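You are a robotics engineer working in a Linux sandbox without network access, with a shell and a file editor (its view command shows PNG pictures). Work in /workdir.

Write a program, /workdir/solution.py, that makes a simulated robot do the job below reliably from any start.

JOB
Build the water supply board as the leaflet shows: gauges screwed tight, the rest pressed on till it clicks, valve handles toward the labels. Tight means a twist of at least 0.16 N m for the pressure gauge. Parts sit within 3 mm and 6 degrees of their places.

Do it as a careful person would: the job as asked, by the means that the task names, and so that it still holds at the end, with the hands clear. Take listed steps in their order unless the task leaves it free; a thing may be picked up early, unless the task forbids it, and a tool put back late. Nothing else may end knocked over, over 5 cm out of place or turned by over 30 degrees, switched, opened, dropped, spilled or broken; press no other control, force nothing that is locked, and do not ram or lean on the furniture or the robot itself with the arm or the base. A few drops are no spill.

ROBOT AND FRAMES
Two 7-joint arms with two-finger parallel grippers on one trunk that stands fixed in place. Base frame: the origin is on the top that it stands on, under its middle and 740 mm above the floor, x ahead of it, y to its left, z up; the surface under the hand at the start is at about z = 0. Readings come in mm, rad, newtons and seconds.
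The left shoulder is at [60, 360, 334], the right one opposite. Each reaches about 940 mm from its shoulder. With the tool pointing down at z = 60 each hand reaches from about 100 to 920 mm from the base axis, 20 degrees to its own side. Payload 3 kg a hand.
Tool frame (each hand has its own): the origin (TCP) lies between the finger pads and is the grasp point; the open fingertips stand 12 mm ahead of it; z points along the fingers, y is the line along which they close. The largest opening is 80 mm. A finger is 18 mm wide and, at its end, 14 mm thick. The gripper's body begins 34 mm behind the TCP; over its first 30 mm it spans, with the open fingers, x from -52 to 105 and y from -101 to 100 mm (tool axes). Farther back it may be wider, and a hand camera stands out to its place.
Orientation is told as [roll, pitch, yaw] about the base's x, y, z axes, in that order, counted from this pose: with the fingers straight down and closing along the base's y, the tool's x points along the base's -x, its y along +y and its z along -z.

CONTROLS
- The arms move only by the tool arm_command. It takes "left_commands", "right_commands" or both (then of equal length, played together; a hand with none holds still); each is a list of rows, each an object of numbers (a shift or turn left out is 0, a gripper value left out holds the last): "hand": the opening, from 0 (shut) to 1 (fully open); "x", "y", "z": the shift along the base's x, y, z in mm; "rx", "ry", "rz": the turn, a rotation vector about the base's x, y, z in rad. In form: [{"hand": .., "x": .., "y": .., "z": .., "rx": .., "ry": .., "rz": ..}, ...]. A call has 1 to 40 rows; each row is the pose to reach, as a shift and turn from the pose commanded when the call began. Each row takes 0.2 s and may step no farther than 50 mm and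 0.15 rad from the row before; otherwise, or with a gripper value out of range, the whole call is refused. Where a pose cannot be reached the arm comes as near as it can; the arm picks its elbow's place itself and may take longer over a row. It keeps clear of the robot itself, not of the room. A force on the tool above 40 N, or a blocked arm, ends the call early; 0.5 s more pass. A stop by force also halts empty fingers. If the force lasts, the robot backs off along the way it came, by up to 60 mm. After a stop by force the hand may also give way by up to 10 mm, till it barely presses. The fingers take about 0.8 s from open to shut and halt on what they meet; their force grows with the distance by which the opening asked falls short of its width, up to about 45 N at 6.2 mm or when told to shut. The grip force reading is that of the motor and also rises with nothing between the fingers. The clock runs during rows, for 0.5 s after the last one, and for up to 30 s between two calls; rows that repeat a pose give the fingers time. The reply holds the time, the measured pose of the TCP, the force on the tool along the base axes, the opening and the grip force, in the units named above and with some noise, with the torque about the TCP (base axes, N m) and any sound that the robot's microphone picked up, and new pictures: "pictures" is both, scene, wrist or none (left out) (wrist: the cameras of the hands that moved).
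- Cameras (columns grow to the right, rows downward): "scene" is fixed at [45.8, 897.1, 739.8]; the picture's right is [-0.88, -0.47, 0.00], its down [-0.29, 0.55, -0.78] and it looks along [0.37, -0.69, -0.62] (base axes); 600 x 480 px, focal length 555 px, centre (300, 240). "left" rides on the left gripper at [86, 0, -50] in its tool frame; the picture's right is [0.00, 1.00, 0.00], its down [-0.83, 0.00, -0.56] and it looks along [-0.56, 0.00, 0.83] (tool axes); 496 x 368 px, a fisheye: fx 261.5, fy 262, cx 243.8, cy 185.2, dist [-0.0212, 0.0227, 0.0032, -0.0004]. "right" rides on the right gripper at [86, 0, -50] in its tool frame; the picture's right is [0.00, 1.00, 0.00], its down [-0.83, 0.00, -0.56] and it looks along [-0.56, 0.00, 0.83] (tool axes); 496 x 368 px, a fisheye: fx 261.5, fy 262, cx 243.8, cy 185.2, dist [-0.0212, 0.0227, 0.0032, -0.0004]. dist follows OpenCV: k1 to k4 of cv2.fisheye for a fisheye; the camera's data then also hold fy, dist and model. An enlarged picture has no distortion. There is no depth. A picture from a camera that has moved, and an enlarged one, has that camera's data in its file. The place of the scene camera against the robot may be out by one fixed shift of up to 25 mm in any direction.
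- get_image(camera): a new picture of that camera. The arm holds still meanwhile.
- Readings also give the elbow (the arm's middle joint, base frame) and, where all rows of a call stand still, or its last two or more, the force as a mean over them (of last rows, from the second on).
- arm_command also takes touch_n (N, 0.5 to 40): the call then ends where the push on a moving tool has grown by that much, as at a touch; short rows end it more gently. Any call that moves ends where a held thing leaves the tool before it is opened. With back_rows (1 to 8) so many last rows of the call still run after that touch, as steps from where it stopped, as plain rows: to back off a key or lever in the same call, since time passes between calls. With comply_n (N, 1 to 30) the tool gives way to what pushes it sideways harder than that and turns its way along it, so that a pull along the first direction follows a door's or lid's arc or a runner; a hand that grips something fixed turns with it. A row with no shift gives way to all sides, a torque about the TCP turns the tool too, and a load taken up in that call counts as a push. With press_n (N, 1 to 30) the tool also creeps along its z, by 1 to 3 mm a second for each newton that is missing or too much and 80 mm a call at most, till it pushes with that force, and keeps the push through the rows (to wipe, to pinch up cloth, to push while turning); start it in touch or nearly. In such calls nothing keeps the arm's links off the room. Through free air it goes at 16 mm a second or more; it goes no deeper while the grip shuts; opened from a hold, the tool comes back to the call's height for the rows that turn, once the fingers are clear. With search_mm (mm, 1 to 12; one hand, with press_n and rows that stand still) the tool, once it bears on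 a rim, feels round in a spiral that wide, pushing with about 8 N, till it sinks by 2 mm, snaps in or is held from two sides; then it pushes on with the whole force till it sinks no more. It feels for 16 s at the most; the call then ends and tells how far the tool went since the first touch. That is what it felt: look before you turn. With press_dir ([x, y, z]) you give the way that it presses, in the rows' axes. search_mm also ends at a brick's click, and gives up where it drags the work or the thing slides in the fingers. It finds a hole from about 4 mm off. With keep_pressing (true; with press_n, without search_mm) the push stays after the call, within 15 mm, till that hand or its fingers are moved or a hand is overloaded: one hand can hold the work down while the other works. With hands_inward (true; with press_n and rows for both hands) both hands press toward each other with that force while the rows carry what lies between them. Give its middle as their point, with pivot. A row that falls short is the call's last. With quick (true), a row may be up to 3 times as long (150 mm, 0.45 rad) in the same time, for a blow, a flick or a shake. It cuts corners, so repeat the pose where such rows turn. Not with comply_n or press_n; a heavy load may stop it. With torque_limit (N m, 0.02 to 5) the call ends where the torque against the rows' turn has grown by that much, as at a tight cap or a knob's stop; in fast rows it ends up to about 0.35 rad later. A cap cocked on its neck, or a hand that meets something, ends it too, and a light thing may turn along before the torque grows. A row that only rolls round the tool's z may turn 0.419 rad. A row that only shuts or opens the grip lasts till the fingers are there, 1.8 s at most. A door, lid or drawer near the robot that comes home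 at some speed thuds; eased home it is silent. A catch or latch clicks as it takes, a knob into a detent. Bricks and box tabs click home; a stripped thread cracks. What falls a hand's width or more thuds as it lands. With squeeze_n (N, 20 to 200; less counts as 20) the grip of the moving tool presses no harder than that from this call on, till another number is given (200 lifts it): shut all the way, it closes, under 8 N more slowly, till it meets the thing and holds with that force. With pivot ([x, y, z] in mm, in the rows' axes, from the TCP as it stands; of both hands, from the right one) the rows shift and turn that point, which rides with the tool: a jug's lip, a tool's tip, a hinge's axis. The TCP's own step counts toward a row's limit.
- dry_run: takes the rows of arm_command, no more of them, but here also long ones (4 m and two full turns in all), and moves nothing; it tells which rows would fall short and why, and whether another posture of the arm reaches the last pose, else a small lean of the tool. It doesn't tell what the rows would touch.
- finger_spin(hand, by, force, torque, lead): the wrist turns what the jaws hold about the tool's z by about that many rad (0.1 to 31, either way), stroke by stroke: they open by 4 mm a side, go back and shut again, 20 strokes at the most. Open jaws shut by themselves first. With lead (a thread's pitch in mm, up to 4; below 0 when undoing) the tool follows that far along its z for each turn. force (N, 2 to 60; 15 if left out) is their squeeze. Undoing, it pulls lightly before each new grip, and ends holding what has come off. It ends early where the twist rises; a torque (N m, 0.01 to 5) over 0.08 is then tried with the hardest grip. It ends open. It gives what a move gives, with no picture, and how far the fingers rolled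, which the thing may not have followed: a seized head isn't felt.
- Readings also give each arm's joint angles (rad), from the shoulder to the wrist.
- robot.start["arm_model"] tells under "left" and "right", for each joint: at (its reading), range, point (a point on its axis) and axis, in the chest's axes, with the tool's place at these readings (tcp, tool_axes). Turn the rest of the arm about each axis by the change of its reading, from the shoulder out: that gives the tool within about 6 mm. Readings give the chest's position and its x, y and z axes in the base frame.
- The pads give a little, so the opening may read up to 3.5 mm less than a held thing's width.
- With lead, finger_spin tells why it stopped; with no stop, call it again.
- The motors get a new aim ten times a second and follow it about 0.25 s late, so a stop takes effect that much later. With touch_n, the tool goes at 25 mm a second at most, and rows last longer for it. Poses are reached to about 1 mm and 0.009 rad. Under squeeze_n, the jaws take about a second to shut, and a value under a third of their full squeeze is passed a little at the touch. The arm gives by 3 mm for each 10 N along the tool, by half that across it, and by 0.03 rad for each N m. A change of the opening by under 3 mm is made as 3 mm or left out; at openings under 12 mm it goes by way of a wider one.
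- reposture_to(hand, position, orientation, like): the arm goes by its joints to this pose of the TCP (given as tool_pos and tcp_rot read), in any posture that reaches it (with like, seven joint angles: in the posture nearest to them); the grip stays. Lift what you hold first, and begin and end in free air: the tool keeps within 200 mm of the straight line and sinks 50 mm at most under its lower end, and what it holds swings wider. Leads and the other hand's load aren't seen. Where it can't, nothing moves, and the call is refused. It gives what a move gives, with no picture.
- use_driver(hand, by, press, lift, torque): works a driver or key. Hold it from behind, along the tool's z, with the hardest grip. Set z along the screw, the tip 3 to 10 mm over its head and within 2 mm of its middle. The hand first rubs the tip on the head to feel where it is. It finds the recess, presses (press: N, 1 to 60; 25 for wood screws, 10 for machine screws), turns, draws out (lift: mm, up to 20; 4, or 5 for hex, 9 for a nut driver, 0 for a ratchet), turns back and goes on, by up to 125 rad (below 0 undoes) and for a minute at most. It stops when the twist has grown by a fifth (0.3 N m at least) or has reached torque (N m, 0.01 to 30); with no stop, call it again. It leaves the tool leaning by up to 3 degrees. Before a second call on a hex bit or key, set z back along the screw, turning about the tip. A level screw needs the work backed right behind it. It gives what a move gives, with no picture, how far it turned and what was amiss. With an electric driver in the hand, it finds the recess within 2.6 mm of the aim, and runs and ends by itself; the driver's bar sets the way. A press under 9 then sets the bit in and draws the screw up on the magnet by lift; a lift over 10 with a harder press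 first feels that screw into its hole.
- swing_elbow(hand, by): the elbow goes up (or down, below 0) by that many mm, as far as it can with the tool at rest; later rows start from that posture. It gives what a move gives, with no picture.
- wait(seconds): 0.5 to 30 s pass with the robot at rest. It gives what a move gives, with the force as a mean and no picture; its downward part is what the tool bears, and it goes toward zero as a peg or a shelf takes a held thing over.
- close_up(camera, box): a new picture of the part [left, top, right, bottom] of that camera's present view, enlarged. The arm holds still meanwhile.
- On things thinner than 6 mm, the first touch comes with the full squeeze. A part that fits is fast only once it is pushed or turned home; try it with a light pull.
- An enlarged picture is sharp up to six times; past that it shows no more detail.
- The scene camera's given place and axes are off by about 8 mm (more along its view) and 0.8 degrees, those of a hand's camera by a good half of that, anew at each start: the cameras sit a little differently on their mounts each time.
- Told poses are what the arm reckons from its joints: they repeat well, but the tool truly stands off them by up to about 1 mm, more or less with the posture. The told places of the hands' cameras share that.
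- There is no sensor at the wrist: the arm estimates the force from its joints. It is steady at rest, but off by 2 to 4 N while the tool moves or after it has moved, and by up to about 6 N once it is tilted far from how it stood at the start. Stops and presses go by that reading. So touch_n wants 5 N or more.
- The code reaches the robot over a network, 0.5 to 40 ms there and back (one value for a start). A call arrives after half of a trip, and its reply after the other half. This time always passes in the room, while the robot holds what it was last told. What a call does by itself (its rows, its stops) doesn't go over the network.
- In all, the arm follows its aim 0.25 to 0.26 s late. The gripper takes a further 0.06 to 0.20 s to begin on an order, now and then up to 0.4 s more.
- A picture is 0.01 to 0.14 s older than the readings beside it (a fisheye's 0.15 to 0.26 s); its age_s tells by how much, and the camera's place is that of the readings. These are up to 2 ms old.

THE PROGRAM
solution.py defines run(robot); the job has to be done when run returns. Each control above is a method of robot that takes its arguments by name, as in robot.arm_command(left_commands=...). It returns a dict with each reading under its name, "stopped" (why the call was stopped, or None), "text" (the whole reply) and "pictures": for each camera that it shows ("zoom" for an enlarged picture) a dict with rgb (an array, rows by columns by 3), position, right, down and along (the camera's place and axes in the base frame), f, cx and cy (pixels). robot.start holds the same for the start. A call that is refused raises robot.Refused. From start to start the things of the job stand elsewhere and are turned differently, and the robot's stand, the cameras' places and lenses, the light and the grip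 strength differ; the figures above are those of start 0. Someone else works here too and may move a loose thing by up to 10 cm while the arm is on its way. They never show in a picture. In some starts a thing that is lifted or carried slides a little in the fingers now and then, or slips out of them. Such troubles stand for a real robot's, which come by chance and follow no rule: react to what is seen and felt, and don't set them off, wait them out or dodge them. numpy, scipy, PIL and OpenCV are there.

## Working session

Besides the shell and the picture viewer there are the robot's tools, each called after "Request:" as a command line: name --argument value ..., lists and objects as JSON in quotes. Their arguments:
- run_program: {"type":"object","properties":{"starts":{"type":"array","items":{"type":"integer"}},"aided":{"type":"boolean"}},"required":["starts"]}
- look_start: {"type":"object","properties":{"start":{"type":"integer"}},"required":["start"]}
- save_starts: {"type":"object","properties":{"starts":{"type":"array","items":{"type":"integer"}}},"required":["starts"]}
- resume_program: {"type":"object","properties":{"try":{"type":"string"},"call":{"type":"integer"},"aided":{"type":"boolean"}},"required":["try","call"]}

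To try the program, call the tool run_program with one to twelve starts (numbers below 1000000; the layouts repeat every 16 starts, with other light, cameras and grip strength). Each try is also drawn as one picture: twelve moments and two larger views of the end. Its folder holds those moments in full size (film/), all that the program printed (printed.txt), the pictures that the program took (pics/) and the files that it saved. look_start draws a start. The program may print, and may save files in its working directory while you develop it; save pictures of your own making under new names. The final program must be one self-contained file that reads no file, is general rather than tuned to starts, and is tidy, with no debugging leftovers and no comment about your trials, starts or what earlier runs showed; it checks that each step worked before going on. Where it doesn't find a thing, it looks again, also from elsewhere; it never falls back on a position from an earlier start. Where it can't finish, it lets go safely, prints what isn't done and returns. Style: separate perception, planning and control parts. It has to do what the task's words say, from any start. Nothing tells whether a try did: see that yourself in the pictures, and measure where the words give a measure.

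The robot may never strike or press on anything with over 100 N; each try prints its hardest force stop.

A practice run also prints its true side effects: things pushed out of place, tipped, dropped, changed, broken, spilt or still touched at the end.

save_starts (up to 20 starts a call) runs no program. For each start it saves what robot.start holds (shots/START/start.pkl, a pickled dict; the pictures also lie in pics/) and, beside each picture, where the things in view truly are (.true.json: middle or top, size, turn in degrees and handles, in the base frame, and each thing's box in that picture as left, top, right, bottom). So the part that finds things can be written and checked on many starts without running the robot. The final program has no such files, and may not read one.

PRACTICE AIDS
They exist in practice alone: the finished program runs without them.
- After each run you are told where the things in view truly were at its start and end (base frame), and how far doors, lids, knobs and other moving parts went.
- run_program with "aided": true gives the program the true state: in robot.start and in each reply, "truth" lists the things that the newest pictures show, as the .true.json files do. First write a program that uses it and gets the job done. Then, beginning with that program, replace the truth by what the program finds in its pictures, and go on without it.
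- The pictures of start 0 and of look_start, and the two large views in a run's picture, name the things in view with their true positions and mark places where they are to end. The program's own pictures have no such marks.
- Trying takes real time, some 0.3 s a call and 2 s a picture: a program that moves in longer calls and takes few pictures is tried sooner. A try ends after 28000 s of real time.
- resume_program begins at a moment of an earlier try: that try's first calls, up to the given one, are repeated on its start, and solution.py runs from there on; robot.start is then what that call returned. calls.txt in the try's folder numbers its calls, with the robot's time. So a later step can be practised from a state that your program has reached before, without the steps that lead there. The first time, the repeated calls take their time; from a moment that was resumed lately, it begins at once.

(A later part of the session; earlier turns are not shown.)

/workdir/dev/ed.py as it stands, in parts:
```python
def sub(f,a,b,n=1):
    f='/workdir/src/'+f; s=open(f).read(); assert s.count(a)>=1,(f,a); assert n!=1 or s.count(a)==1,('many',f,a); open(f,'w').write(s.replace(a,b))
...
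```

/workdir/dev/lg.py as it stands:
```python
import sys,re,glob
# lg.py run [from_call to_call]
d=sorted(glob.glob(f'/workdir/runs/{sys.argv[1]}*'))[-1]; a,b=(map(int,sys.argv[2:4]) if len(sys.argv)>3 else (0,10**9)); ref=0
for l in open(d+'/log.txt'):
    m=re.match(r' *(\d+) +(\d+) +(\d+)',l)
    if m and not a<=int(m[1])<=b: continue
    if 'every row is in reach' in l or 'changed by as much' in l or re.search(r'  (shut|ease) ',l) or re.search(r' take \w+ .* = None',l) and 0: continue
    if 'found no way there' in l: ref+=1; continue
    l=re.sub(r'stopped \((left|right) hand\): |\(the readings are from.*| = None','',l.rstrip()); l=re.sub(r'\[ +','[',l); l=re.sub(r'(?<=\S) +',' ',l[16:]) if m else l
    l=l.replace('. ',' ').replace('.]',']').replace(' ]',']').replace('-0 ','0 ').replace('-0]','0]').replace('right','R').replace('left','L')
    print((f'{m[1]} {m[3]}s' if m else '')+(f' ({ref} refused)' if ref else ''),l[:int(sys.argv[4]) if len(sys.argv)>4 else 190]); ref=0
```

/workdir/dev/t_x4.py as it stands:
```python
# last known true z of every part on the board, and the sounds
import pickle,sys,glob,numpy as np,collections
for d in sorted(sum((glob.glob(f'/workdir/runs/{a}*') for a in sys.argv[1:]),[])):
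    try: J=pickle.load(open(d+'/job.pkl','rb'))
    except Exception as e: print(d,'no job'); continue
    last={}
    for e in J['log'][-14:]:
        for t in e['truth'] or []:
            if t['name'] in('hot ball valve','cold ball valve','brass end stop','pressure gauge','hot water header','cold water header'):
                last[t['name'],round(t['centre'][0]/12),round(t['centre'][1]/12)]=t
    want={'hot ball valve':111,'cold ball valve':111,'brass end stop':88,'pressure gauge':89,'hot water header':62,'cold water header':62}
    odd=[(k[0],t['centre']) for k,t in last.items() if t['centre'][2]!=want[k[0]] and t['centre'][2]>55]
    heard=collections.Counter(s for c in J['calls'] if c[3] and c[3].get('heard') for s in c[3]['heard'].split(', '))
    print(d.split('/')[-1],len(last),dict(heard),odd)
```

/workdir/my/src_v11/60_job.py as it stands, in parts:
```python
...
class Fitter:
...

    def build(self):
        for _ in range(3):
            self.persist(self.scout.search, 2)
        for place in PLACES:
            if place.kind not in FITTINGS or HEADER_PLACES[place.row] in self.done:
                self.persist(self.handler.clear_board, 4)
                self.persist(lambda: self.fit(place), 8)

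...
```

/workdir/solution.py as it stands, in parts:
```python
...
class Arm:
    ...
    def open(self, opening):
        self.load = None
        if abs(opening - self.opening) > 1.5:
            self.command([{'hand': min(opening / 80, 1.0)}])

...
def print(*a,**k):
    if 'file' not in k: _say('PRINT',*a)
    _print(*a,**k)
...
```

Request:
run_program --starts '[80,82,83,84,85,87,88,89,90,91,93,95]' --aided true

```text
start 80: the program ran to its end; ended at 1593 s after 1023 calls; force stops 1, the hardest at 40 N; side effects: none; picture: runs/038_start80/film.png
truly, at the start (base frame, mm): cold water header middle [452.0, -402.0, 32.0], turned 165.0 degrees; hot water header middle [364.0, -288.0, 32.0], turned 7.0 degrees; pressure gauge middle [605.0, 272.0, 22.0], turned -132.0 degrees; pressure gauge middle [475.0, 1.0, 22.0], turned 123.0 degrees; cold ball valve middle [198.0, 202.0, 15.0], turned -139.0 degrees; cold ball valve middle [488.0, 562.0, 15.0], turned 15.0 degrees; cold ball valve middle [234.0, 273.0, 21.0], turned 121.0 degrees; hot ball valve middle [654.0, 354.0, 15.0], turned 101.0 degrees; hot ball valve middle [335.0, 355.0, 24.0], turned 141.0 degrees; brass end stop middle [293.0, 279.0, 21.0], turned 141.0 degrees; brass end stop middle [296.0, 504.0, 12.0], turned -116.0 degrees; brass end stop middle [522.0, 182.0, 12.0], turned -107.0 degrees; leaflet middle [639.0, -4.0, 193.0], turned -91.0 degrees; fitting pegboard middle [365.0, 340.0, 10.0], turned -90.0 degrees; leaflet middle [991.0, -225.0, 233.0], turned 90.0 degrees
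truly, at the end (base frame, mm): cold water header middle [274.0, -5.0, 62.0], turned -90.0 degrees; hot water header middle [386.0, -5.0, 62.0], turned -90.0 degrees; pressure gauge middle [386.0, 113.0, 89.0], turned 145.0 degrees; pressure gauge middle [274.0, 113.0, 89.0], turned -8.0 degrees; cold ball valve middle [266.0, 43.0, 111.0], turned -90.0 degrees; cold ball valve middle [266.0, -137.0, 111.0], turned -89.0 degrees; cold ball valve middle [266.0, -77.0, 111.0], turned -91.0 degrees; hot ball valve middle [378.0, -77.0, 111.0], turned -91.0 degrees; hot ball valve middle [378.0, 43.0, 111.0], turned -90.0 degrees; brass end stop middle [274.0, -17.0, 88.0], turned -135.0 degrees; brass end stop middle [386.0, -137.0, 88.0], turned 38.0 degrees; brass end stop middle [386.0, -17.0, 88.0], turned -129.0 degrees
The water supply board is built.

start 82: the program ran to its end; ended at 2118 s after 1299 calls; force stops 2, the hardest at 40 N; side effects: none; picture: runs/038_start82/film.png
truly, at the start (base frame, mm): cold water header middle [264.0, -597.0, 32.0], turned 163.0 degrees; hot water header middle [229.0, -475.0, 32.0], turned 8.0 degrees; pressure gauge middle [511.0, 264.0, 22.0], turned 170.0 degrees; pressure gauge middle [415.0, 180.0, 31.0], turned 151.0 degrees; cold ball valve middle [86.0, 75.0, 15.0], turned 147.0 degrees; cold ball valve middle [239.0, 70.0, 24.0], turned 10.0 degrees; cold ball valve middle [250.0, 311.0, 16.0], turned -136.0 degrees; hot ball valve middle [322.0, 64.0, 25.0], turned 31.0 degrees; hot ball valve middle [83.0, 166.0, 15.0], turned 156.0 degrees; brass end stop middle [453.0, 4.0, 12.0], turned 70.0 degrees; brass end stop middle [431.0, 337.0, 12.0], turned 180.0 degrees; brass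 end stop middle [455.0, 66.0, 12.0], turned 66.0 degrees; leaflet middle [589.0, -155.0, 193.0], turned -90.0 degrees; panel schedule middle [941.0, 65.0, 233.0], turned 90.0 degrees; fitting pegboard middle [315.0, 190.0, 10.0], turned -90.0 degrees
truly, at the end (base frame, mm): cold water header middle [224.0, -155.0, 62.0], turned -90.0 degrees; hot water header middle [336.0, -155.0, 62.0], turned -90.0 degrees; pressure gauge middle [336.0, -37.0, 89.0], turned 131.0 degrees; pressure gauge middle [224.0, -37.0, 89.0], turned 98.0 degrees; cold ball valve middle [216.0, -287.0, 111.0], turned -93.0 degrees; cold ball valve middle [216.0, -107.0, 111.0], turned -90.0 degrees; cold ball valve middle [216.0, -227.0, 111.0], turned -89.0 degrees; hot ball valve middle [328.0, -107.0, 111.0], turned -90.0 degrees; hot ball valve middle [328.0, -227.0, 111.0], turned -90.0 degrees; brass end stop middle [336.0, -167.0, 88.0], turned 45.0 degrees; brass end stop middle [224.0, -167.0, 88.0], turned 148.0 degrees; brass end stop middle [336.0, -287.0, 88.0], turned 99.0 degrees
Setback: the end stop slipped out of the left hand.
Setback: the right hand was held up.
Setback: the left hand touched something on its way to the blue valve.
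The water supply board is built.

start 83: the program ran to its end; ended at 2098 s after 1321 calls; force stops 1, the hardest at 40 N; side effects: none; picture: runs/038_start83/film.png
truly, at the start (base frame, mm): cold water header middle [308.0, -532.0, 32.0], turned -6.0 degrees; hot water header middle [479.0, -299.0, 32.0], turned 90.0 degrees; pressure gauge middle [424.0, 240.0, 31.0], turned 176.0 degrees; pressure gauge middle [480.0, 30.0, 22.0], turned -1.0 degrees; cold ball valve middle [468.0, 382.0, 15.0], turned 174.0 degrees; cold ball valve middle [492.0, 209.0, 24.0], turned -165.0 degrees; hot ball valve middle [443.0, 338.0, 17.0], turned 50.0 degrees; hot ball valve middle [176.0, 92.0, 15.0], turned 139.0 degrees; brass end stop middle [260.0, 287.0, 12.0], turned -68.0 degrees; brass end stop middle [311.0, 309.0, 21.0], turned 24.0 degrees; brass end stop middle [241.0, 331.0, 12.0], turned 58.0 degrees; leaflet middle [639.0, -105.0, 193.0], turned -90.0 degrees; fitting pegboard middle [421.0, 219.0, 10.0], turned -94.0 degrees; panel schedule middle [991.0, 115.0, 233.0], turned 90.0 degrees
truly, at the end (base frame, mm): cold water header middle [274.0, -105.0, 62.0], turned -90.0 degrees; hot water header middle [386.0, -105.0, 62.0], turned -90.0 degrees; pressure gauge middle [274.0, 13.0, 89.0], turned -125.0 degrees; pressure gauge middle [386.0, 13.0, 89.0], turned 114.0 degrees; cold ball valve middle [266.0, -237.0, 111.0], turned -89.0 degrees; cold ball valve middle [266.0, -177.0, 111.0], turned -91.0 degrees; cold ball valve middle [266.0, -57.0, 111.0], turned -91.0 degrees; hot ball valve middle [378.0, -177.0, 111.0], turned -90.0 degrees; hot ball valve middle [378.0, -57.0, 111.0], turned -90.0 degrees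; brass end stop middle [274.0, -117.0, 88.0], turned -77.0 degrees; brass end stop middle [386.0, -117.0, 88.0], turned 139.0 degrees; brass end stop middle [386.0, -237.0, 88.0], turned 75.0 degrees
Setback: the gauge slipped out of the left hand.
Setback: the end stop slipped out of the left hand.
Setback: the blue valve slipped out of the right hand.
Setback: the blue valve slipped out of the right hand.
The water supply board is built.

start 84: the program ran to its end; ended at 1566 s after 990 calls; force stops 2, the hardest at 40 N; side effects: none; picture: runs/038_start84/film.png
truly, at the start (base frame, mm): cold water header middle [259.0, -560.0, 32.0], turned 19.0 degrees; hot water header middle [344.0, -418.0, 32.0], turned 6.0 degrees; pressure gauge middle [516.0, 312.0, 24.0], turned -89.0 degrees; pressure gauge middle [457.0, -265.0, 22.0], turned 36.0 degrees; cold ball valve middle [407.0, 246.0, 24.0], turned 76.0 degrees; cold ball valve middle [208.0, 370.0, 15.0], turned -165.0 degrees; cold ball valve middle [477.0, 57.0, 19.0], turned -17.0 degrees; hot ball valve middle [372.0, 358.0, 17.0], turned -120.0 degrees; hot ball valve middle [313.0, 288.0, 24.0], turned -69.0 degrees; brass end stop middle [621.0, 230.0, 12.0], turned 74.0 degrees; leaflet middle [637.0, -92.0, 193.0], turned -92.0 degrees; fitting pegboard middle [352.0, 234.0, 10.0], turned -91.0 degrees
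truly, at the end (base frame, mm): cold water header middle [274.0, -105.0, 62.0], turned -90.0 degrees; hot water header middle [386.0, -105.0, 62.0], turned -90.0 degrees; pressure gauge middle [386.0, 13.0, 89.0], turned -98.0 degrees; pressure gauge middle [274.0, 13.0, 89.0], turned 141.0 degrees; cold ball valve middle [266.0, -177.0, 111.0], turned -90.0 degrees; cold ball valve middle [266.0, -237.0, 111.0], turned -90.0 degrees; cold ball valve middle [266.0, -57.0, 111.0], turned -89.0 degrees; hot ball valve middle [378.0, -177.0, 111.0], turned -88.0 degrees; hot ball valve middle [378.0, -57.0, 111.0], turned -91.0 degrees; brass end stop middle [386.0, -237.0, 88.0], turned -169.0 degrees; brass end stop middle [386.0, -117.0, 88.0], turned 52.0 degrees; brass end stop middle [274.0, -117.0, 88.0], turned 124.0 degrees
The water supply board is built.

start 85: the program ran to its end; ended at 1602 s after 1021 calls; force stops 1, the hardest at 40 N; side effects: none; picture: runs/038_start85/film.png
truly, at the start (base frame, mm): cold water header middle [388.0, -358.0, 32.0], turned -18.0 degrees; hot water header middle [303.0, -201.0, 32.0], turned -172.0 degrees; pressure gauge middle [151.0, 528.0, 22.0], turned 74.0 degrees; pressure gauge middle [473.0, 662.0, 24.0], turned 123.0 degrees; cold ball valve middle [132.0, 461.0, 15.0], turned -82.0 degrees; cold ball valve middle [350.0, 580.0, 15.0], turned -11.0 degrees; cold ball valve middle [433.0, 614.0, 15.0], turned 2.0 degrees; hot ball valve middle [328.0, 401.0, 25.0], turned -73.0 degrees; hot ball valve middle [376.0, 310.0, 29.0], turned -23.0 degrees; brass end stop middle [652.0, 360.0, 12.0], turned -91.0 degrees; brass end stop middle [541.0, 585.0, 12.0], turned -39.0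 degrees; brass end stop middle [446.0, 409.0, 21.0], turned 134.0 degrees; leaflet middle [644.0, 103.0, 193.0], turned -90.0 degrees; fitting pegboard middle [334.0, 411.0, 10.0], turned -89.0 degrees
truly, at the end (base frame, mm): cold water header middle [274.0, 95.0, 62.0], turned -90.0 degrees; hot water header middle [386.0, 95.0, 62.0], turned -90.0 degrees; pressure gauge middle [386.0, 213.0, 89.0], turned 116.0 degrees; pressure gauge middle [274.0, 213.0, 89.0], turned 21.0 degrees; cold ball valve middle [266.0, 143.0, 111.0], turned -91.0 degrees; cold ball valve middle [266.0, 23.0, 111.0], turned -90.0 degrees; cold ball valve middle [266.0, -37.0, 111.0], turned -90.0 degrees; hot ball valve middle [378.0, 23.0, 111.0], turned -91.0 degrees; hot ball valve middle [378.0, 143.0, 111.0], turned -90.0 degrees; brass end stop middle [386.0, -37.0, 88.0], turned 13.0 degrees; brass end stop middle [386.0, 83.0, 88.0], turned 62.0 degrees; brass end stop middle [274.0, 83.0, 88.0], turned 60.0 degrees
The water supply board is built.

start 87: the program ran to its end; ended at 1730 s after 1087 calls; force stops 1, the hardest at 40 N; side effects: none; picture: runs/038_start87/film.png
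truly, at the start (base frame, mm): cold water header middle [318.0, -410.0, 32.0], turned 10.0 degrees; hot water header middle [454.0, -276.0, 32.0], turned 176.0 degrees; pressure gauge middle [396.0, 520.0, 22.0], turned -10.0 degrees; pressure gauge middle [374.0, 306.0, 31.0], turned -8.0 degrees; cold ball valve middle [402.0, 368.0, 25.0], turned 0.0 degrees; cold ball valve middle [467.0, 121.0, 19.0], turned -8.0 degrees; cold ball valve middle [387.0, 229.0, 23.0], turned 130.0 degrees; hot ball valve middle [146.0, 242.0, 15.0], turned 145.0 degrees; hot ball valve middle [558.0, 251.0, 15.0], turned 107.0 degrees; brass end stop middle [466.0, 188.0, 12.0], turned -46.0 degrees; brass end stop middle [289.0, 525.0, 12.0], turned -78.0 degrees; leaflet middle [639.0, -5.0, 193.0], turned -90.0 degrees; fitting pegboard middle [365.0, 340.0, 10.0], turned -90.0 degrees; leaflet middle [991.0, -225.0, 233.0], turned 90.0 degrees
truly, at the end (base frame, mm): cold water header middle [274.0, -5.0, 62.0], turned -90.0 degrees; hot water header middle [386.0, -5.0, 62.0], turned -90.0 degrees; pressure gauge middle [386.0, 113.0, 89.0], turned 1.0 degrees; pressure gauge middle [274.0, 113.0, 89.0], turned -16.0 degrees; cold ball valve middle [266.0, -77.0, 111.0], turned -88.0 degrees; cold ball valve middle [266.0, -137.0, 111.0], turned -90.0 degrees; cold ball valve middle [266.0, 43.0, 111.0], turned -90.0 degrees; hot ball valve middle [378.0, 43.0, 111.0], turned -89.0 degrees; hot ball valve middle [378.0, -77.0, 111.0], turned -91.0 degrees; brass end stop middle [386.0, -137.0, 88.0], turned -33.0 degrees; brass end stop middle [386.0, -17.0, 88.0], turned 31.0 degrees; brass end stop middle [274.0, -17.0, 88.0], turned 50.0 degrees
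Setback: the left hand touched something on its way to the end stop.
The water supply board is built.

start 88: the program ran to its end; ended at 1676 s after 1078 calls; force stops 0; side effects: none; picture: runs/038_start88/film.png
truly, at the start (base frame, mm): cold water header middle [533.0, -352.0, 32.0], turned 159.0 degrees; hot water header middle [325.0, -196.0, 32.0], turned 0.0 degrees; pressure gauge middle [312.0, 530.0, 22.0], turned 104.0 degrees; pressure gauge middle [465.0, -6.0, 22.0], turned 169.0 degrees; cold ball valve middle [327.0, 297.0, 24.0], turned 43.0 degrees; cold ball valve middle [183.0, 192.0, 15.0], turned 21.0 degrees; cold ball valve middle [234.0, 314.0, 21.0], turned 166.0 degrees; hot ball valve middle [476.0, 107.0, 19.0], turned 16.0 degrees; hot ball valve middle [480.0, 537.0, 15.0], turned -162.0 degrees; brass end stop middle [516.0, 216.0, 12.0], turned 69.0 degrees; brass end stop middle [615.0, 363.0, 12.0], turned -7.0 degrees; leaflet middle [639.0, 45.0, 193.0], turned -90.0 degrees; fitting pegboard middle [367.0, 378.0, 10.0], turned -90.0 degrees
truly, at the end (base frame, mm): cold water header middle [274.0, 45.0, 62.0], turned -90.0 degrees; hot water header middle [386.0, 45.0, 62.0], turned -90.0 degrees; pressure gauge middle [386.0, 163.0, 89.0], turned 14.0 degrees; pressure gauge middle [274.0, 163.0, 89.0], turned -155.0 degrees; cold ball valve middle [266.0, -27.0, 111.0], turned -91.0 degrees; cold ball valve middle [266.0, 93.0, 111.0], turned -91.0 degrees; cold ball valve middle [266.0, -87.0, 111.0], turned -90.0 degrees; hot ball valve middle [378.0, 93.0, 111.0], turned -91.0 degrees; hot ball valve middle [378.0, -27.0, 111.0], turned -89.0 degrees; brass end stop middle [386.0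, -87.0, 88.0], turned 48.0 degrees; brass end stop middle [386.0, 33.0, 88.0], turned -81.0 degrees; brass end stop middle [274.0, 33.0, 88.0], turned 43.0 degrees
Setback: the hands found no way to meet.
The water supply board is built.

start 89: the program ran to its end; ended at 1902 s after 1155 calls; force stops 0; side effects: none; picture: runs/038_start89/film.png
truly, at the start (base frame, mm): cold water header middle [454.0, -488.0, 32.0], turned -11.0 degrees; hot water header middle [385.0, -356.0, 32.0], turned 3.0 degrees; pressure gauge middle [530.0, 315.0, 22.0], turned 93.0 degrees; pressure gauge middle [469.0, 93.0, 24.0], turned 179.0 degrees; cold ball valve middle [255.0, 379.0, 15.0], turned 154.0 degrees; cold ball valve middle [379.0, 178.0, 24.0], turned 127.0 degrees; cold ball valve middle [722.0, 243.0, 15.0], turned 13.0 degrees; hot ball valve middle [307.0, 148.0, 24.0], turned -120.0 degrees; brass end stop middle [465.0, 389.0, 12.0], turned -71.0 degrees; brass end stop middle [586.0, 192.0, 12.0], turned -140.0 degrees; brass end stop middle [511.0, -6.0, 12.0], turned -71.0 degrees; leaflet middle [639.0, -105.0, 193.0], turned -90.0 degrees; fitting pegboard middle [346.0, 225.0, 10.0], turned -92.0 degrees
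truly, at the end (base frame, mm): cold water header middle [274.0, -105.0, 62.0], turned -90.0 degrees; hot water header middle [386.0, -105.0, 62.0], turned -90.0 degrees; pressure gauge middle [274.0, 13.0, 89.0], turned 153.0 degrees; pressure gauge middle [386.0, 13.0, 89.0], turned 107.0 degrees; cold ball valve middle [266.0, -177.0, 111.0], turned -90.0 degrees; cold ball valve middle [266.0, -57.0, 111.0], turned -90.0 degrees; cold ball valve middle [266.0, -237.0, 111.0], turned -92.0 degrees; hot ball valve middle [378.0, -57.0, 111.0], turned -90.0 degrees; hot ball valve middle [378.0, -177.0, 111.0], turned -91.0 degrees; brass end stop middle [386.0, -117.0, 88.0], turned 62.0 degrees; brass end stop middle [386.0, -237.0, 88.0], turned -169.0 degrees; brass end stop middle [274.0, -117.0, 88.0], turned -164.0 degrees
The water supply board is built.

start 90: the program ran to its end; ended at 2064 s after 1310 calls; force stops 1, the hardest at 40 N; side effects: none; picture: runs/038_start90/film.png
truly, at the start (base frame, mm): cold water header middle [243.0, -567.0, 32.0], turned -169.0 degrees; hot water header middle [426.0, -441.0, 32.0], turned -172.0 degrees; pressure gauge middle [427.0, 370.0, 22.0], turned 44.0 degrees; pressure gauge middle [423.0, -19.0, 22.0], turned 104.0 degrees; cold ball valve middle [173.0, 89.0, 18.0], turned -121.0 degrees; cold ball valve middle [220.0, 312.0, 17.0], turned -117.0 degrees; cold ball valve middle [355.0, 81.0, 23.0], turned 120.0 degrees; hot ball valve middle [43.0, 79.0, 15.0], turned -144.0 degrees; hot ball valve middle [597.0, 110.0, 15.0], turned -77.0 degrees; brass end stop middle [298.0, 136.0, 21.0], turned 173.0 degrees; brass end stop middle [395.0, 225.0, 21.0], turned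 10.0 degrees; brass end stop middle [81.0, 222.0, 12.0], turned 57.0 degrees; leaflet middle [591.0, -166.0, 193.0], turned -91.0 degrees; fitting pegboard middle [315.0, 190.0, 10.0], turned -90.0 degrees; panel schedule middle [941.0, 65.0, 233.0], turned 90.0 degrees
truly, at the end (base frame, mm): cold water header middle [224.0, -155.0, 62.0], turned -90.0 degrees; hot water header middle [336.0, -155.0, 62.0], turned -90.0 degrees; pressure gauge middle [224.0, -37.0, 89.0], turned 50.0 degrees; pressure gauge middle [336.0, -37.0, 89.0], turned -54.0 degrees; cold ball valve middle [216.0, -227.0, 111.0], turned -92.0 degrees; cold ball valve middle [216.0, -287.0, 111.0], turned -90.0 degrees; cold ball valve middle [216.0, -107.0, 111.0], turned -90.0 degrees; hot ball valve middle [328.0, -107.0, 111.0], turned -90.0 degrees; hot ball valve middle [328.0, -227.0, 111.0], turned -90.0 degrees; brass end stop middle [224.0, -167.0, 88.0], turned 149.0 degrees; brass end stop middle [336.0, -167.0, 88.0], turned 141.0 degrees; brass end stop middle [336.0, -287.0, 88.0], turned -165.0 degrees
Setback: the gauge has moved.
Setback: the red valve slipped out of the left hand.
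Setback: the red valve slipped out of the right hand.
Setback: the red valve slipped out of the right hand.
The water supply board is built.

start 91: the program ran to its end; ended at 1624 s after 1057 calls; force stops 0; side effects: none; picture: runs/038_start91/film.png
truly, at the start (base frame, mm): cold water header middle [395.0, -411.0, 32.0], turned -177.0 degrees; hot water header middle [370.0, -277.0, 32.0], turned -11.0 degrees; pressure gauge middle [458.0, 162.0, 22.0], turned 70.0 degrees; pressure gauge middle [481.0, -8.0, 22.0], turned -28.0 degrees; cold ball valve middle [379.0, 240.0, 21.0], turned -148.0 degrees; cold ball valve middle [465.0, 304.0, 24.0], turned 153.0 degrees; cold ball valve middle [555.0, 346.0, 15.0], turned 34.0 degrees; hot ball valve middle [254.0, 498.0, 15.0], turned -132.0 degrees; hot ball valve middle [236.0, 285.0, 21.0], turned 105.0 degrees; brass end stop middle [367.0, 459.0, 17.0], turned 86.0 degrees; brass end stop middle [454.0, 435.0, 21.0], turned 117.0 degrees; brass end stop middle [523.0, 202.0, 12.0], turned -92.0 degrees; leaflet middle [639.0, -5.0, 193.0], turned -90.0 degrees; fitting pegboard middle [365.0, 340.0, 10.0], turned -90.0 degrees
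truly, at the end (base frame, mm): cold water header middle [274.0, -5.0, 62.0], turned -90.0 degrees; hot water header middle [386.0, -5.0, 62.0], turned -90.0 degrees; pressure gauge middle [274.0, 113.0, 89.0], turned -88.0 degrees; pressure gauge middle [386.0, 113.0, 89.0], turned 39.0 degrees; cold ball valve middle [266.0, 43.0, 111.0], turned -92.0 degrees; cold ball valve middle [266.0, -77.0, 111.0], turned -92.0 degrees; hot ball valve middle [378.0, -77.0, 111.0], turned -92.0 degrees; hot ball valve middle [378.0, 43.0, 111.0], turned -90.0 degrees; brass end stop middle [386.0, -137.0, 88.0], turned -97.0 degrees; brass end stop middle [274.0, -17.0, 88.0], turned 23.0 degrees
Setback: the blue valve slipped out of the left hand.
The water supply board is built.

start 93: the program ran to its end; ended at 1524 s after 1002 calls; force stops 2, the hardest at 40 N; side effects: none; picture: runs/038_start93/film.png
truly, at the start (base frame, mm): 
truly, at the end (base frame, mm): cold water header middle [274.0, -105.0, 62.0], turned -90.0 degrees; hot water header middle [386.0, -105.0, 62.0], turned -90.0 degrees; pressure gauge middle [274.0, 13.0, 89.0], turned -17.0 degrees; pressure gauge middle [386.0, 13.0, 89.0], turned 144.0 degrees; cold ball valve middle [266.0, -57.0, 111.0], turned -90.0 degrees; cold ball valve middle [266.0, -177.0, 111.0], turned -90.0 degrees; cold ball valve middle [266.0, -237.0, 111.0], turned -91.0 degrees; hot ball valve middle [378.0, -57.0, 111.0], turned -91.0 degrees; hot ball valve middle [378.0, -177.0, 111.0], turned -90.0 degrees; brass end stop middle [274.0, -117.0, 88.0], turned -13.0 degrees; brass end stop middle [386.0, -237.0, 88.0], turned -180.0 degrees; brass end stop middle [386.0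, -117.0, 88.0], turned 72.0 degrees
The water supply board is built.

start 95: the program ran to its end; ended at 2034 s after 1293 calls; force stops 2, the hardest at 40 N; side effects: none; picture: runs/038_start95/film.png
truly, at the start (base frame, mm): cold water header middle [317.0, -478.0, 32.0], turned 145.0 degrees; hot water header middle [358.0, -299.0, 32.0], turned 171.0 degrees; pressure gauge middle [645.0, 378.0, 22.0], turned -49.0 degrees; pressure gauge middle [107.0, 106.0, 22.0], turned -99.0 degrees; cold ball valve middle [322.0, 205.0, 24.0], turned -177.0 degrees; cold ball valve middle [514.0, 527.0, 15.0], turned 60.0 degrees; cold ball valve middle [464.0, 283.0, 24.0], turned -36.0 degrees; hot ball valve middle [267.0, 304.0, 24.0], turned 134.0 degrees; hot ball valve middle [468.0, 97.0, 21.0], turned 9.0 degrees; brass end stop middle [410.0, 338.0, 21.0], turned 132.0 degrees; brass end stop middle [176.0, 285.0, 12.0], turned 12.0 degrees; brass end stop middle [493.0, 362.0, 21.0], turned -152.0 degrees; leaflet middle [639.0, -55.0, 193.0], turned -90.0 degrees; leaflet middle [991.0, -275.0, 233.0], turned 90.0 degrees; fitting pegboard middle [365.0, 290.0, 10.0], turned -90.0 degrees
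truly, at the end (base frame, mm): cold water header middle [274.0, -55.0, 62.0], turned -90.0 degrees; hot water header middle [386.0, -55.0, 62.0], turned -90.0 degrees; pressure gauge middle [386.0, 63.0, 89.0], turned 44.0 degrees; pressure gauge middle [274.0, 63.0, 89.0], turned 27.0 degrees; cold ball valve middle [266.0, -7.0, 111.0], turned -90.0 degrees; cold ball valve middle [266.0, -187.0, 111.0], turned -89.0 degrees; cold ball valve middle [266.0, -127.0, 111.0], turned -88.0 degrees; hot ball valve middle [378.0, -127.0, 111.0], turned -90.0 degrees; hot ball valve middle [378.0, -7.0, 111.0], turned -91.0 degrees; brass end stop middle [386.0, -187.0, 88.0], turned -19.0 degrees; brass end stop middle [274.0, -67.0, 88.0], turned 133.0 degrees; brass end stop middle [386.0, -67.0, 88.0], turned 22.0 degrees
Setback: the red header slipped out of the left hand.
Setback: the end stop slipped out of the right hand.
Setback: the end stop slipped out of the left hand.
The water supply board is built.
```

```bash
cd /workdir; python dev/t_x4.py 038; ls runs/038_start91; grep -h "Setback\|!!" runs/038*/log.txt | cut -c1-170 | grep -v "^ *[0-9]* .* !! " | sort | uniq -c | sort -rn | head -20
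```

```text
038_start80 12 {'snap': 10} []
038_start82 12 {'snap': 10} []
038_start83 12 {'snap': 10} []
038_start84 12 {'snap': 10} []
038_start85 12 {'snap': 10} []
038_start87 12 {'snap': 10} []
038_start88 12 {'snap': 10} []
038_start89 12 {'snap': 10} []
038_start90 12 {'snap': 10, 'thud': 1} []
038_start91 12 {'snap': 10} []
038_start93 12 {'snap': 10} []
038_start95 12 {'snap': 10} []
calls.txt
film
film.png
job.pkl
log.txt
pics
printed.txt
snaps.pkl
solution.py
      1 1171  1876  3088  PRINT Setback: the red valve slipped out of the right hand.
      1 1027  1650  2777  PRINT Setback: the red valve slipped out of the right hand.
      1 1015  1657  2790  PRINT Setback: the blue valve slipped out of the right hand.
      1  971  1667  2813  PRINT Setback: the left hand touched something on its way to the blue valve.
      1  970  1560  2665  PRINT Setback: the red valve slipped out of the left hand.
      1  946  1530  2627  PRINT Setback: the blue valve slipped out of the right hand.
      1  814  1300  2161  PRINT Setback: the blue valve slipped out of the left hand.
      1  591   913  1751  PRINT Setback: the end stop slipped out of the left hand.
      1  569   937  1653  PRINT Setback: the end stop slipped out of the left hand.
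      1  503   804  1560  PRINT Setback: the left hand touched something on its way to the end stop.
      1  491   809  1507  PRINT Setback: the end stop slipped out of the right hand.
      1  408   549  1280  PRINT Setback: the gauge has moved.
      1  392   526  1274  PRINT Setback: the gauge slipped out of the left hand.
      1  386   563  1286  PRINT Setback: the hands found no way to meet.
      1  306   448  1180  PRINT Setback: the right hand was held up.
      1  259   353   934  PRINT Setback: the red header slipped out of the left hand.
      1  224   305   955  PRINT Setback: the end stop slipped out of the left hand.
```

View /workdir/runs/038_start91/film.png

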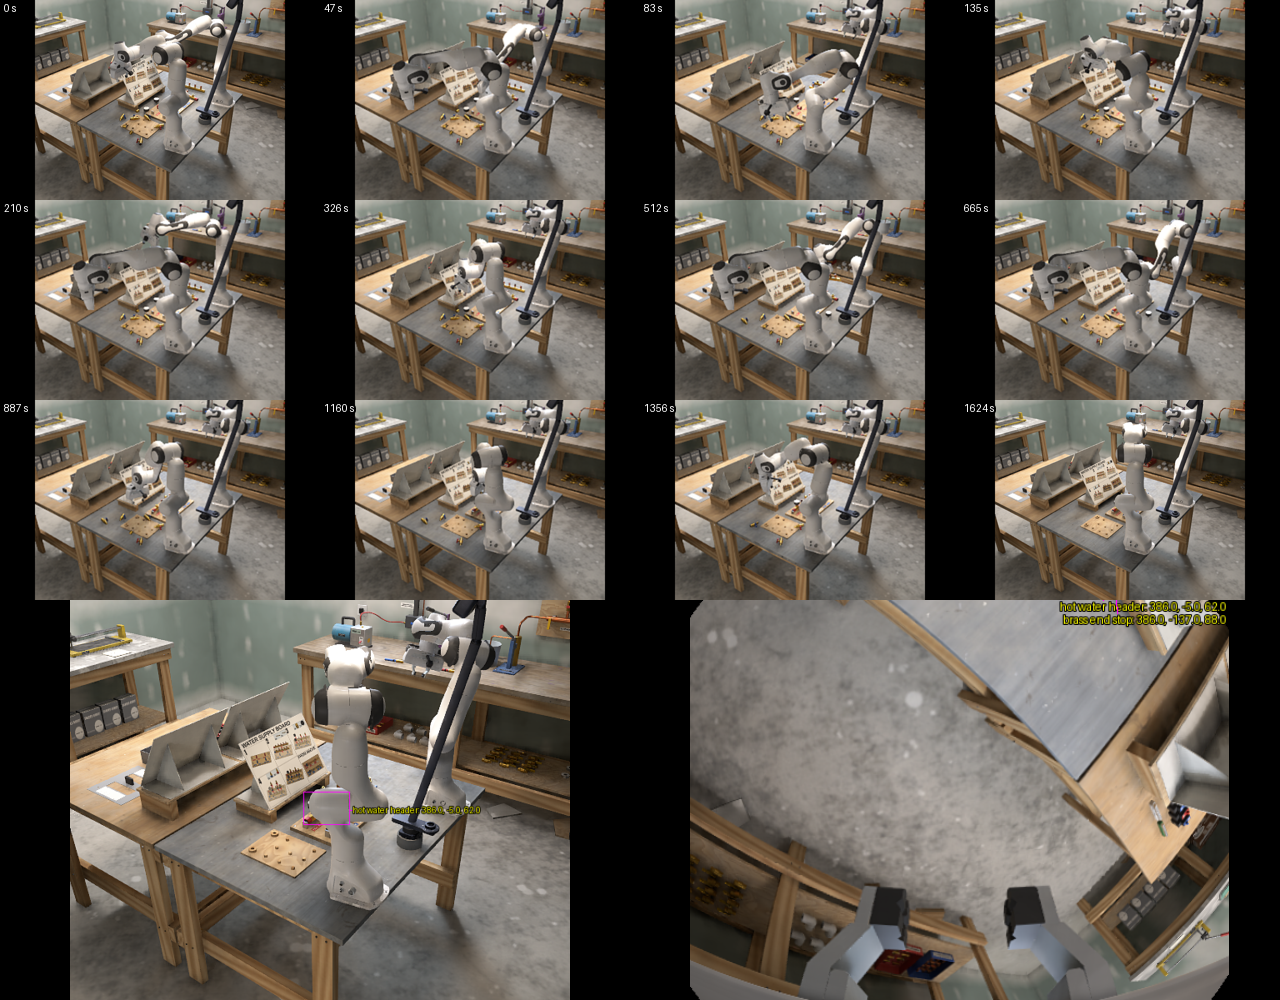

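```bash
cd /workdir; python dev/lg.py 038_start82 285 312 200; echo ======; python dev/lg.py 038_start82 955 974 200
```

```text
285 1133s      recheck R <blue header [265, -597, 32] t0> err[-0.7 -0.8 0.1] tilt 0/0 #1 s0.80 d[-1.3 -1.1 0] r[0 0 0]
287 1137s       feel R [251.8 -594.2 50.6]t20 = 0.43 at [252.1 -594.5 50.4] F[-1.6 -0.6 1.1] w28.4
288 1138s      take R <blue header [263, -598, 32] t0> UP w16+12 at[0 -12 50.5] m18.9 at [252 -594.5 50.4] F[-2.3 0.4 1.1] w15.8
296 1167s (1 refused)    glide R = True at [224.1 -167.2 140.5] F[-0.5 -2.5 -5.2] w15.8
298 1170s    set_on R blue header
299 1171s      check_grip R = ( True) UP w16+12 at[-0.5 -11.7 51] m18.9 err[-0.5 -0.2 -0.7] tilt 7/0 #2 s0.66 d[-2.2 -0.3 -0.4] r[0 7.1 -0.2]
299 1171s     sight_seat R blue header = [224.9 -154.9 30.1]t0 off[0.9 -0.1 0] #3 s0.93 d[0.9 -0.1 0] r[0 0 -0.1]
301 1175s      check_grip R = ( True) UP w16+12 at[-0.9 -11.7 51.1] m18.9 err[-0.2 -0.5 -0.8] tilt 0/7 #4 s0.63 d[0.4 0 0] r[0 0 -0.1]
301 1175s     sight_seat R blue header = [224.5 -155.1 30.1]t0 off[0.5 -0.3 0] #5 s0.97 d[0.5 -0.3 0] r[0 0 0]
303 1177s     [arm_command] R hand out of reach, approached as far as the arm can: row 1 (row 1: the arm would meet the robot's body; short by 10.0 mm and 0.0 rad)
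304 1178s     [arm_command] R hand out of reach, approached as far as the arm can: row 1 (row 1: the arm would meet the robot's body; short by 11.0 mm and 0.0 rad)
305 1179s     [arm_command] R hand out of reach, approached as far as the arm can: row 1 (row 1: the arm would meet the robot's body; short by 11.0 mm and 0.0 rad)
306 1180s     [arm_command] R hand out of reach, approached as far as the arm can: row 1 (row 1: the arm would meet the robot's body; short by 11.0 mm and 0.0 rad)
306 1180s    set_on R blue header !! the R hand was held up
306 1180s   PRINT Setback: the R hand was held up.
307 1181s   put_down R
308 1182s    check_grip R = ( True) UP w16+12 at[-0.5 -11.7 51] m18.9 err[-0.7 -0.9 -0.6] tilt 0/7 #6 s0.66 d[-0.4 0 0.1] r[0 0 0]
======
964 2801s      check_grip R L = ( True) side w24+12 at[1.1 -3.6 3.6] m8.8 err[-0.7 0.5 -1.1] tilt 63/63 #66 s0.78 d[-0.9 1.3 -1.9] r[-3.1 -2.2 -0.2]
965 2803s      [arm_command] L hand out of reach, approached as far as the arm can: row 1 (row 1: the arm would meet the robot's body; short by 8.0 mm and 0.035 rad)
966 2804s      [arm_command] L hand out of reach, approached as far as the arm can: row 1 (row 1: the arm would meet the robot's body; short by 8.0 mm and 0.035 rad)
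967 2805s      [arm_command] L hand out of reach, approached as far as the arm can: row 1 (row 1: the arm would meet the robot's body; short by 7.0 mm and 0.035 rad)
968 2807s      [arm_command] L hand out of reach, approached as far as the arm can: row 1 (row 1: the arm would meet the robot's body; short by 7.0 mm and 0.035 rad)
969 2809s        [arm_command] L hand out of reach, approached as far as the arm can: row 4 (row 4: the arm would meet the robot's body; short by 5.0 mm and 0.0 rad)
969 2809s       feel L [356.7 159.2 236.5]t63 = 39.30 at [339.9 187.9 257.5] F[2 0.9 -1.4] w36.0
969 2809s      take L <blue valve [372, 147, 230] t63> UP w24+12 at[0 0 58] m9.8 !! the L hand touched something on its way to the blue valve
970 2811s      [arm_command] L hand out of reach, approached as far as the arm can: row 1 (row 1: the arm would meet the robot's body; short by 15.0 mm and 0.0 rad)
971 2813s   PRINT Setback: the L hand touched something on its way to the blue valve.
971 2813s   put_down R
```

```bash
cd /workdir; python dev/lg.py 038_start87 490 506 200; echo ======; python dev/lg.py 038_start88 366 388 200; echo ======; python dev/lg.py 038_start90 398 410 200
```

```text
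496 1549s     = <end stop [466, 189, 12] t90> err[0 0.7 0.2] tilt 90/90 c0.92
496 1549s     pick_up
496 1551s     make_room <end stop [466, 189, 12] t90>
496 1551s      pick_up
501 1557s       recheck L <end stop [466, 189, 12] t90> err[-1.6 1.5 0.2] tilt 90/90 #27 s0.99 d[-1.8 0.6 0] r[0 0 -2.2]
503 1560s        feel L [470.2 183.4 15.7]t0 = 14.12 at [470 183.7 29.8] F[0.5 -0.4 2.4] w44.1
503 1560s       take L <end stop [464, 189, 12] t90> side w24+12 at[3.5 0 7] m8.8 SKEW !! the L hand touched something on its way to the end stop
503 1560s   PRINT Setback: the L hand touched something on its way to the end stop.
504 1561s   fit end stop on stub 4 of the red header
504 1561s    fetch end stop on stub 4 of the red header
504 1563s     examine <end stop [464, 189, 12] t90> L
======
369 1256s     = <end stop [118, 171, 12] t90> err[-0.7 0.4 0.2] tilt 90/90 c0.86
369 1256s     pick_up
379 1273s      recheck R <end stop [118, 171, 12] t90> err[0.9 0.3 0.2] tilt 90/90 #14 s0.44 d[1.8 -0.4 0] r[0 0 3]
382 1277s       feel R [124.9 174.2 18.7]t25 = 0.33 at [124.9 174 18.4] F[3.6 -1 1.3] w43.9
383 1278s      take R <end stop [120, 171, 12] t90> side w24+12 at[6.5 0 21.2] m7.6 SKEW at [125.1 173.9 18.3] F[3.2 0.6 0.9] w23.1
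385 1283s      check_grip R = ( True) side w24+12 at[6.6 -1.7 29.9] m7.6 err[-0.2 -0.9 -0.6] tilt 90/90 #15 s0.71 d[-4.6 -7.5 -0.1] r[0 0 0]
385 1283s     hand_over R
386 1286s     hand_over R !! the hands found no way to meet
386 1286s   PRINT Setback: the hands found no way to meet.
386 1286s   put_down R
387 1287s    check_grip R = ( True) side w24+12 at[24.7 -2.5 27] m7.6 err[-6.1 -8.1 -7.6] tilt 125/90 #16 s0.66 d[-5.1 -6.6 -3.8] r[-25.9 23.9 0.1]
======
402 1274s     = <gauge [541, 266, 22] t0> err[0.2 0.9 0.1] tilt 0/0 c0.76
402 1274s     pick_up
408 1280s      recheck L <gauge [541, 266, 22] t0> !! the gauge has moved
408 1280s   PRINT Setback: the gauge has moved.
409 1281s   fit gauge on the blue header
409 1281s    fetch gauge on the blue header
409 1282s     examine <gauge [427, 370, 22] t0> L
```

```bash
cd /workdir; export OMP_NUM_THREADS=1 OPENBLAS_NUM_THREADS=1; python - <<'E'
exec(open('/workdir/dev/ed.py').read())
sub('40_planning.py','trials','guesses',0)
sub('60_job.py','''    def build(self):
''','''    def build(self):
        """Looks over the bench, again while parts are missing, and then fits them in the leaflet's order."""
''')
E
awk 'length>120' src/*.py; cat src/*.py > solution.py; python -m py_compile solution.py; wc -l solution.py
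python - <<'E'
import ast,re,builtins,collections
src=open('/workdir/solution.py').read(); t=ast.parse(src)
names=collections.Counter(re.findall(r'[A-Za-z_]\w*',src))
defs=[n.name for n in ast.walk(t) if isinstance(n,(ast.FunctionDef,ast.ClassDef))]+[x.id for n in t.body if isinstance(n,ast.Assign) for g in n.targets for x in ast.walk(g) if isinstance(x,ast.Name)]
print('defined once, never used:',[d for d in defs if names[d]<2 and not d.startswith('__')])
stored={n.id for n in ast.walk(t) if isinstance(n,ast.Name) and isinstance(n.ctx,ast.Store)}|{a.arg for a in ast.walk(t) if isinstance(a,ast.arg)}|set(defs)|{(a.asname or a.name) for n in ast.walk(t) if isinstance(n,(ast.Import,ast.ImportFrom)) for a in n.names}|{h.name for h in ast.walk(t) if isinstance(h,ast.ExceptHandler)}
print('undefined:',{n.id for n in ast.walk(t) if isinstance(n,ast.Name)}-stored-set(dir(builtins)))
E
grep -n "truth\|pickle\|print(\|[^.]open(\|#" solution.py | grep -v "=====" | cut -c1-170
```

```text
2635 solution.py
defined once, never used: []
undefined: set()
18:# Geometry
203:# Models: the parts, the workplace and the robot
206:# A fitting's frame has its origin in the mouth (a gauge's: the end of the thread) and z along its axis.
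207:# A valve's handle stands out along x. A header's frame has its origin under its middle, z along the
208:# stubs and y toward the coloured end, like the board's.
353:# The leaflet's steps, in its order. The row next to the leaflet comes last, which keeps the gap between them open.
381:# The bench in the board's frame. The leaflet is a plinth, a sheet and its prop, with room for how they may stand.
408:# Each arm in Craig's convention, its joint ranges, and balls (x, y, z, radius) that cover each link.
438:# Kinematics
519:# The robot won't take a hand close to the columns of its arms.
525:# Perception: pictures, colours and the fitting of models
669:DARK_RIM = 0.35  # Brass darkens toward its outline, and so looks this much smaller than it is.
784:# Perception: finding the board and the parts
1163:# Planning
1222:# What an arm carries counts as one more of its links.
1784:# Control
1978:    def open(self, opening):
2043:# The job
2433:                print(f'Setback: {setback}.')
2633:        print(f'Gave up: {setback}.')
2635:    print(f'Not done: {", ".join(left)}.' if left else 'The water supply board is built.')
```

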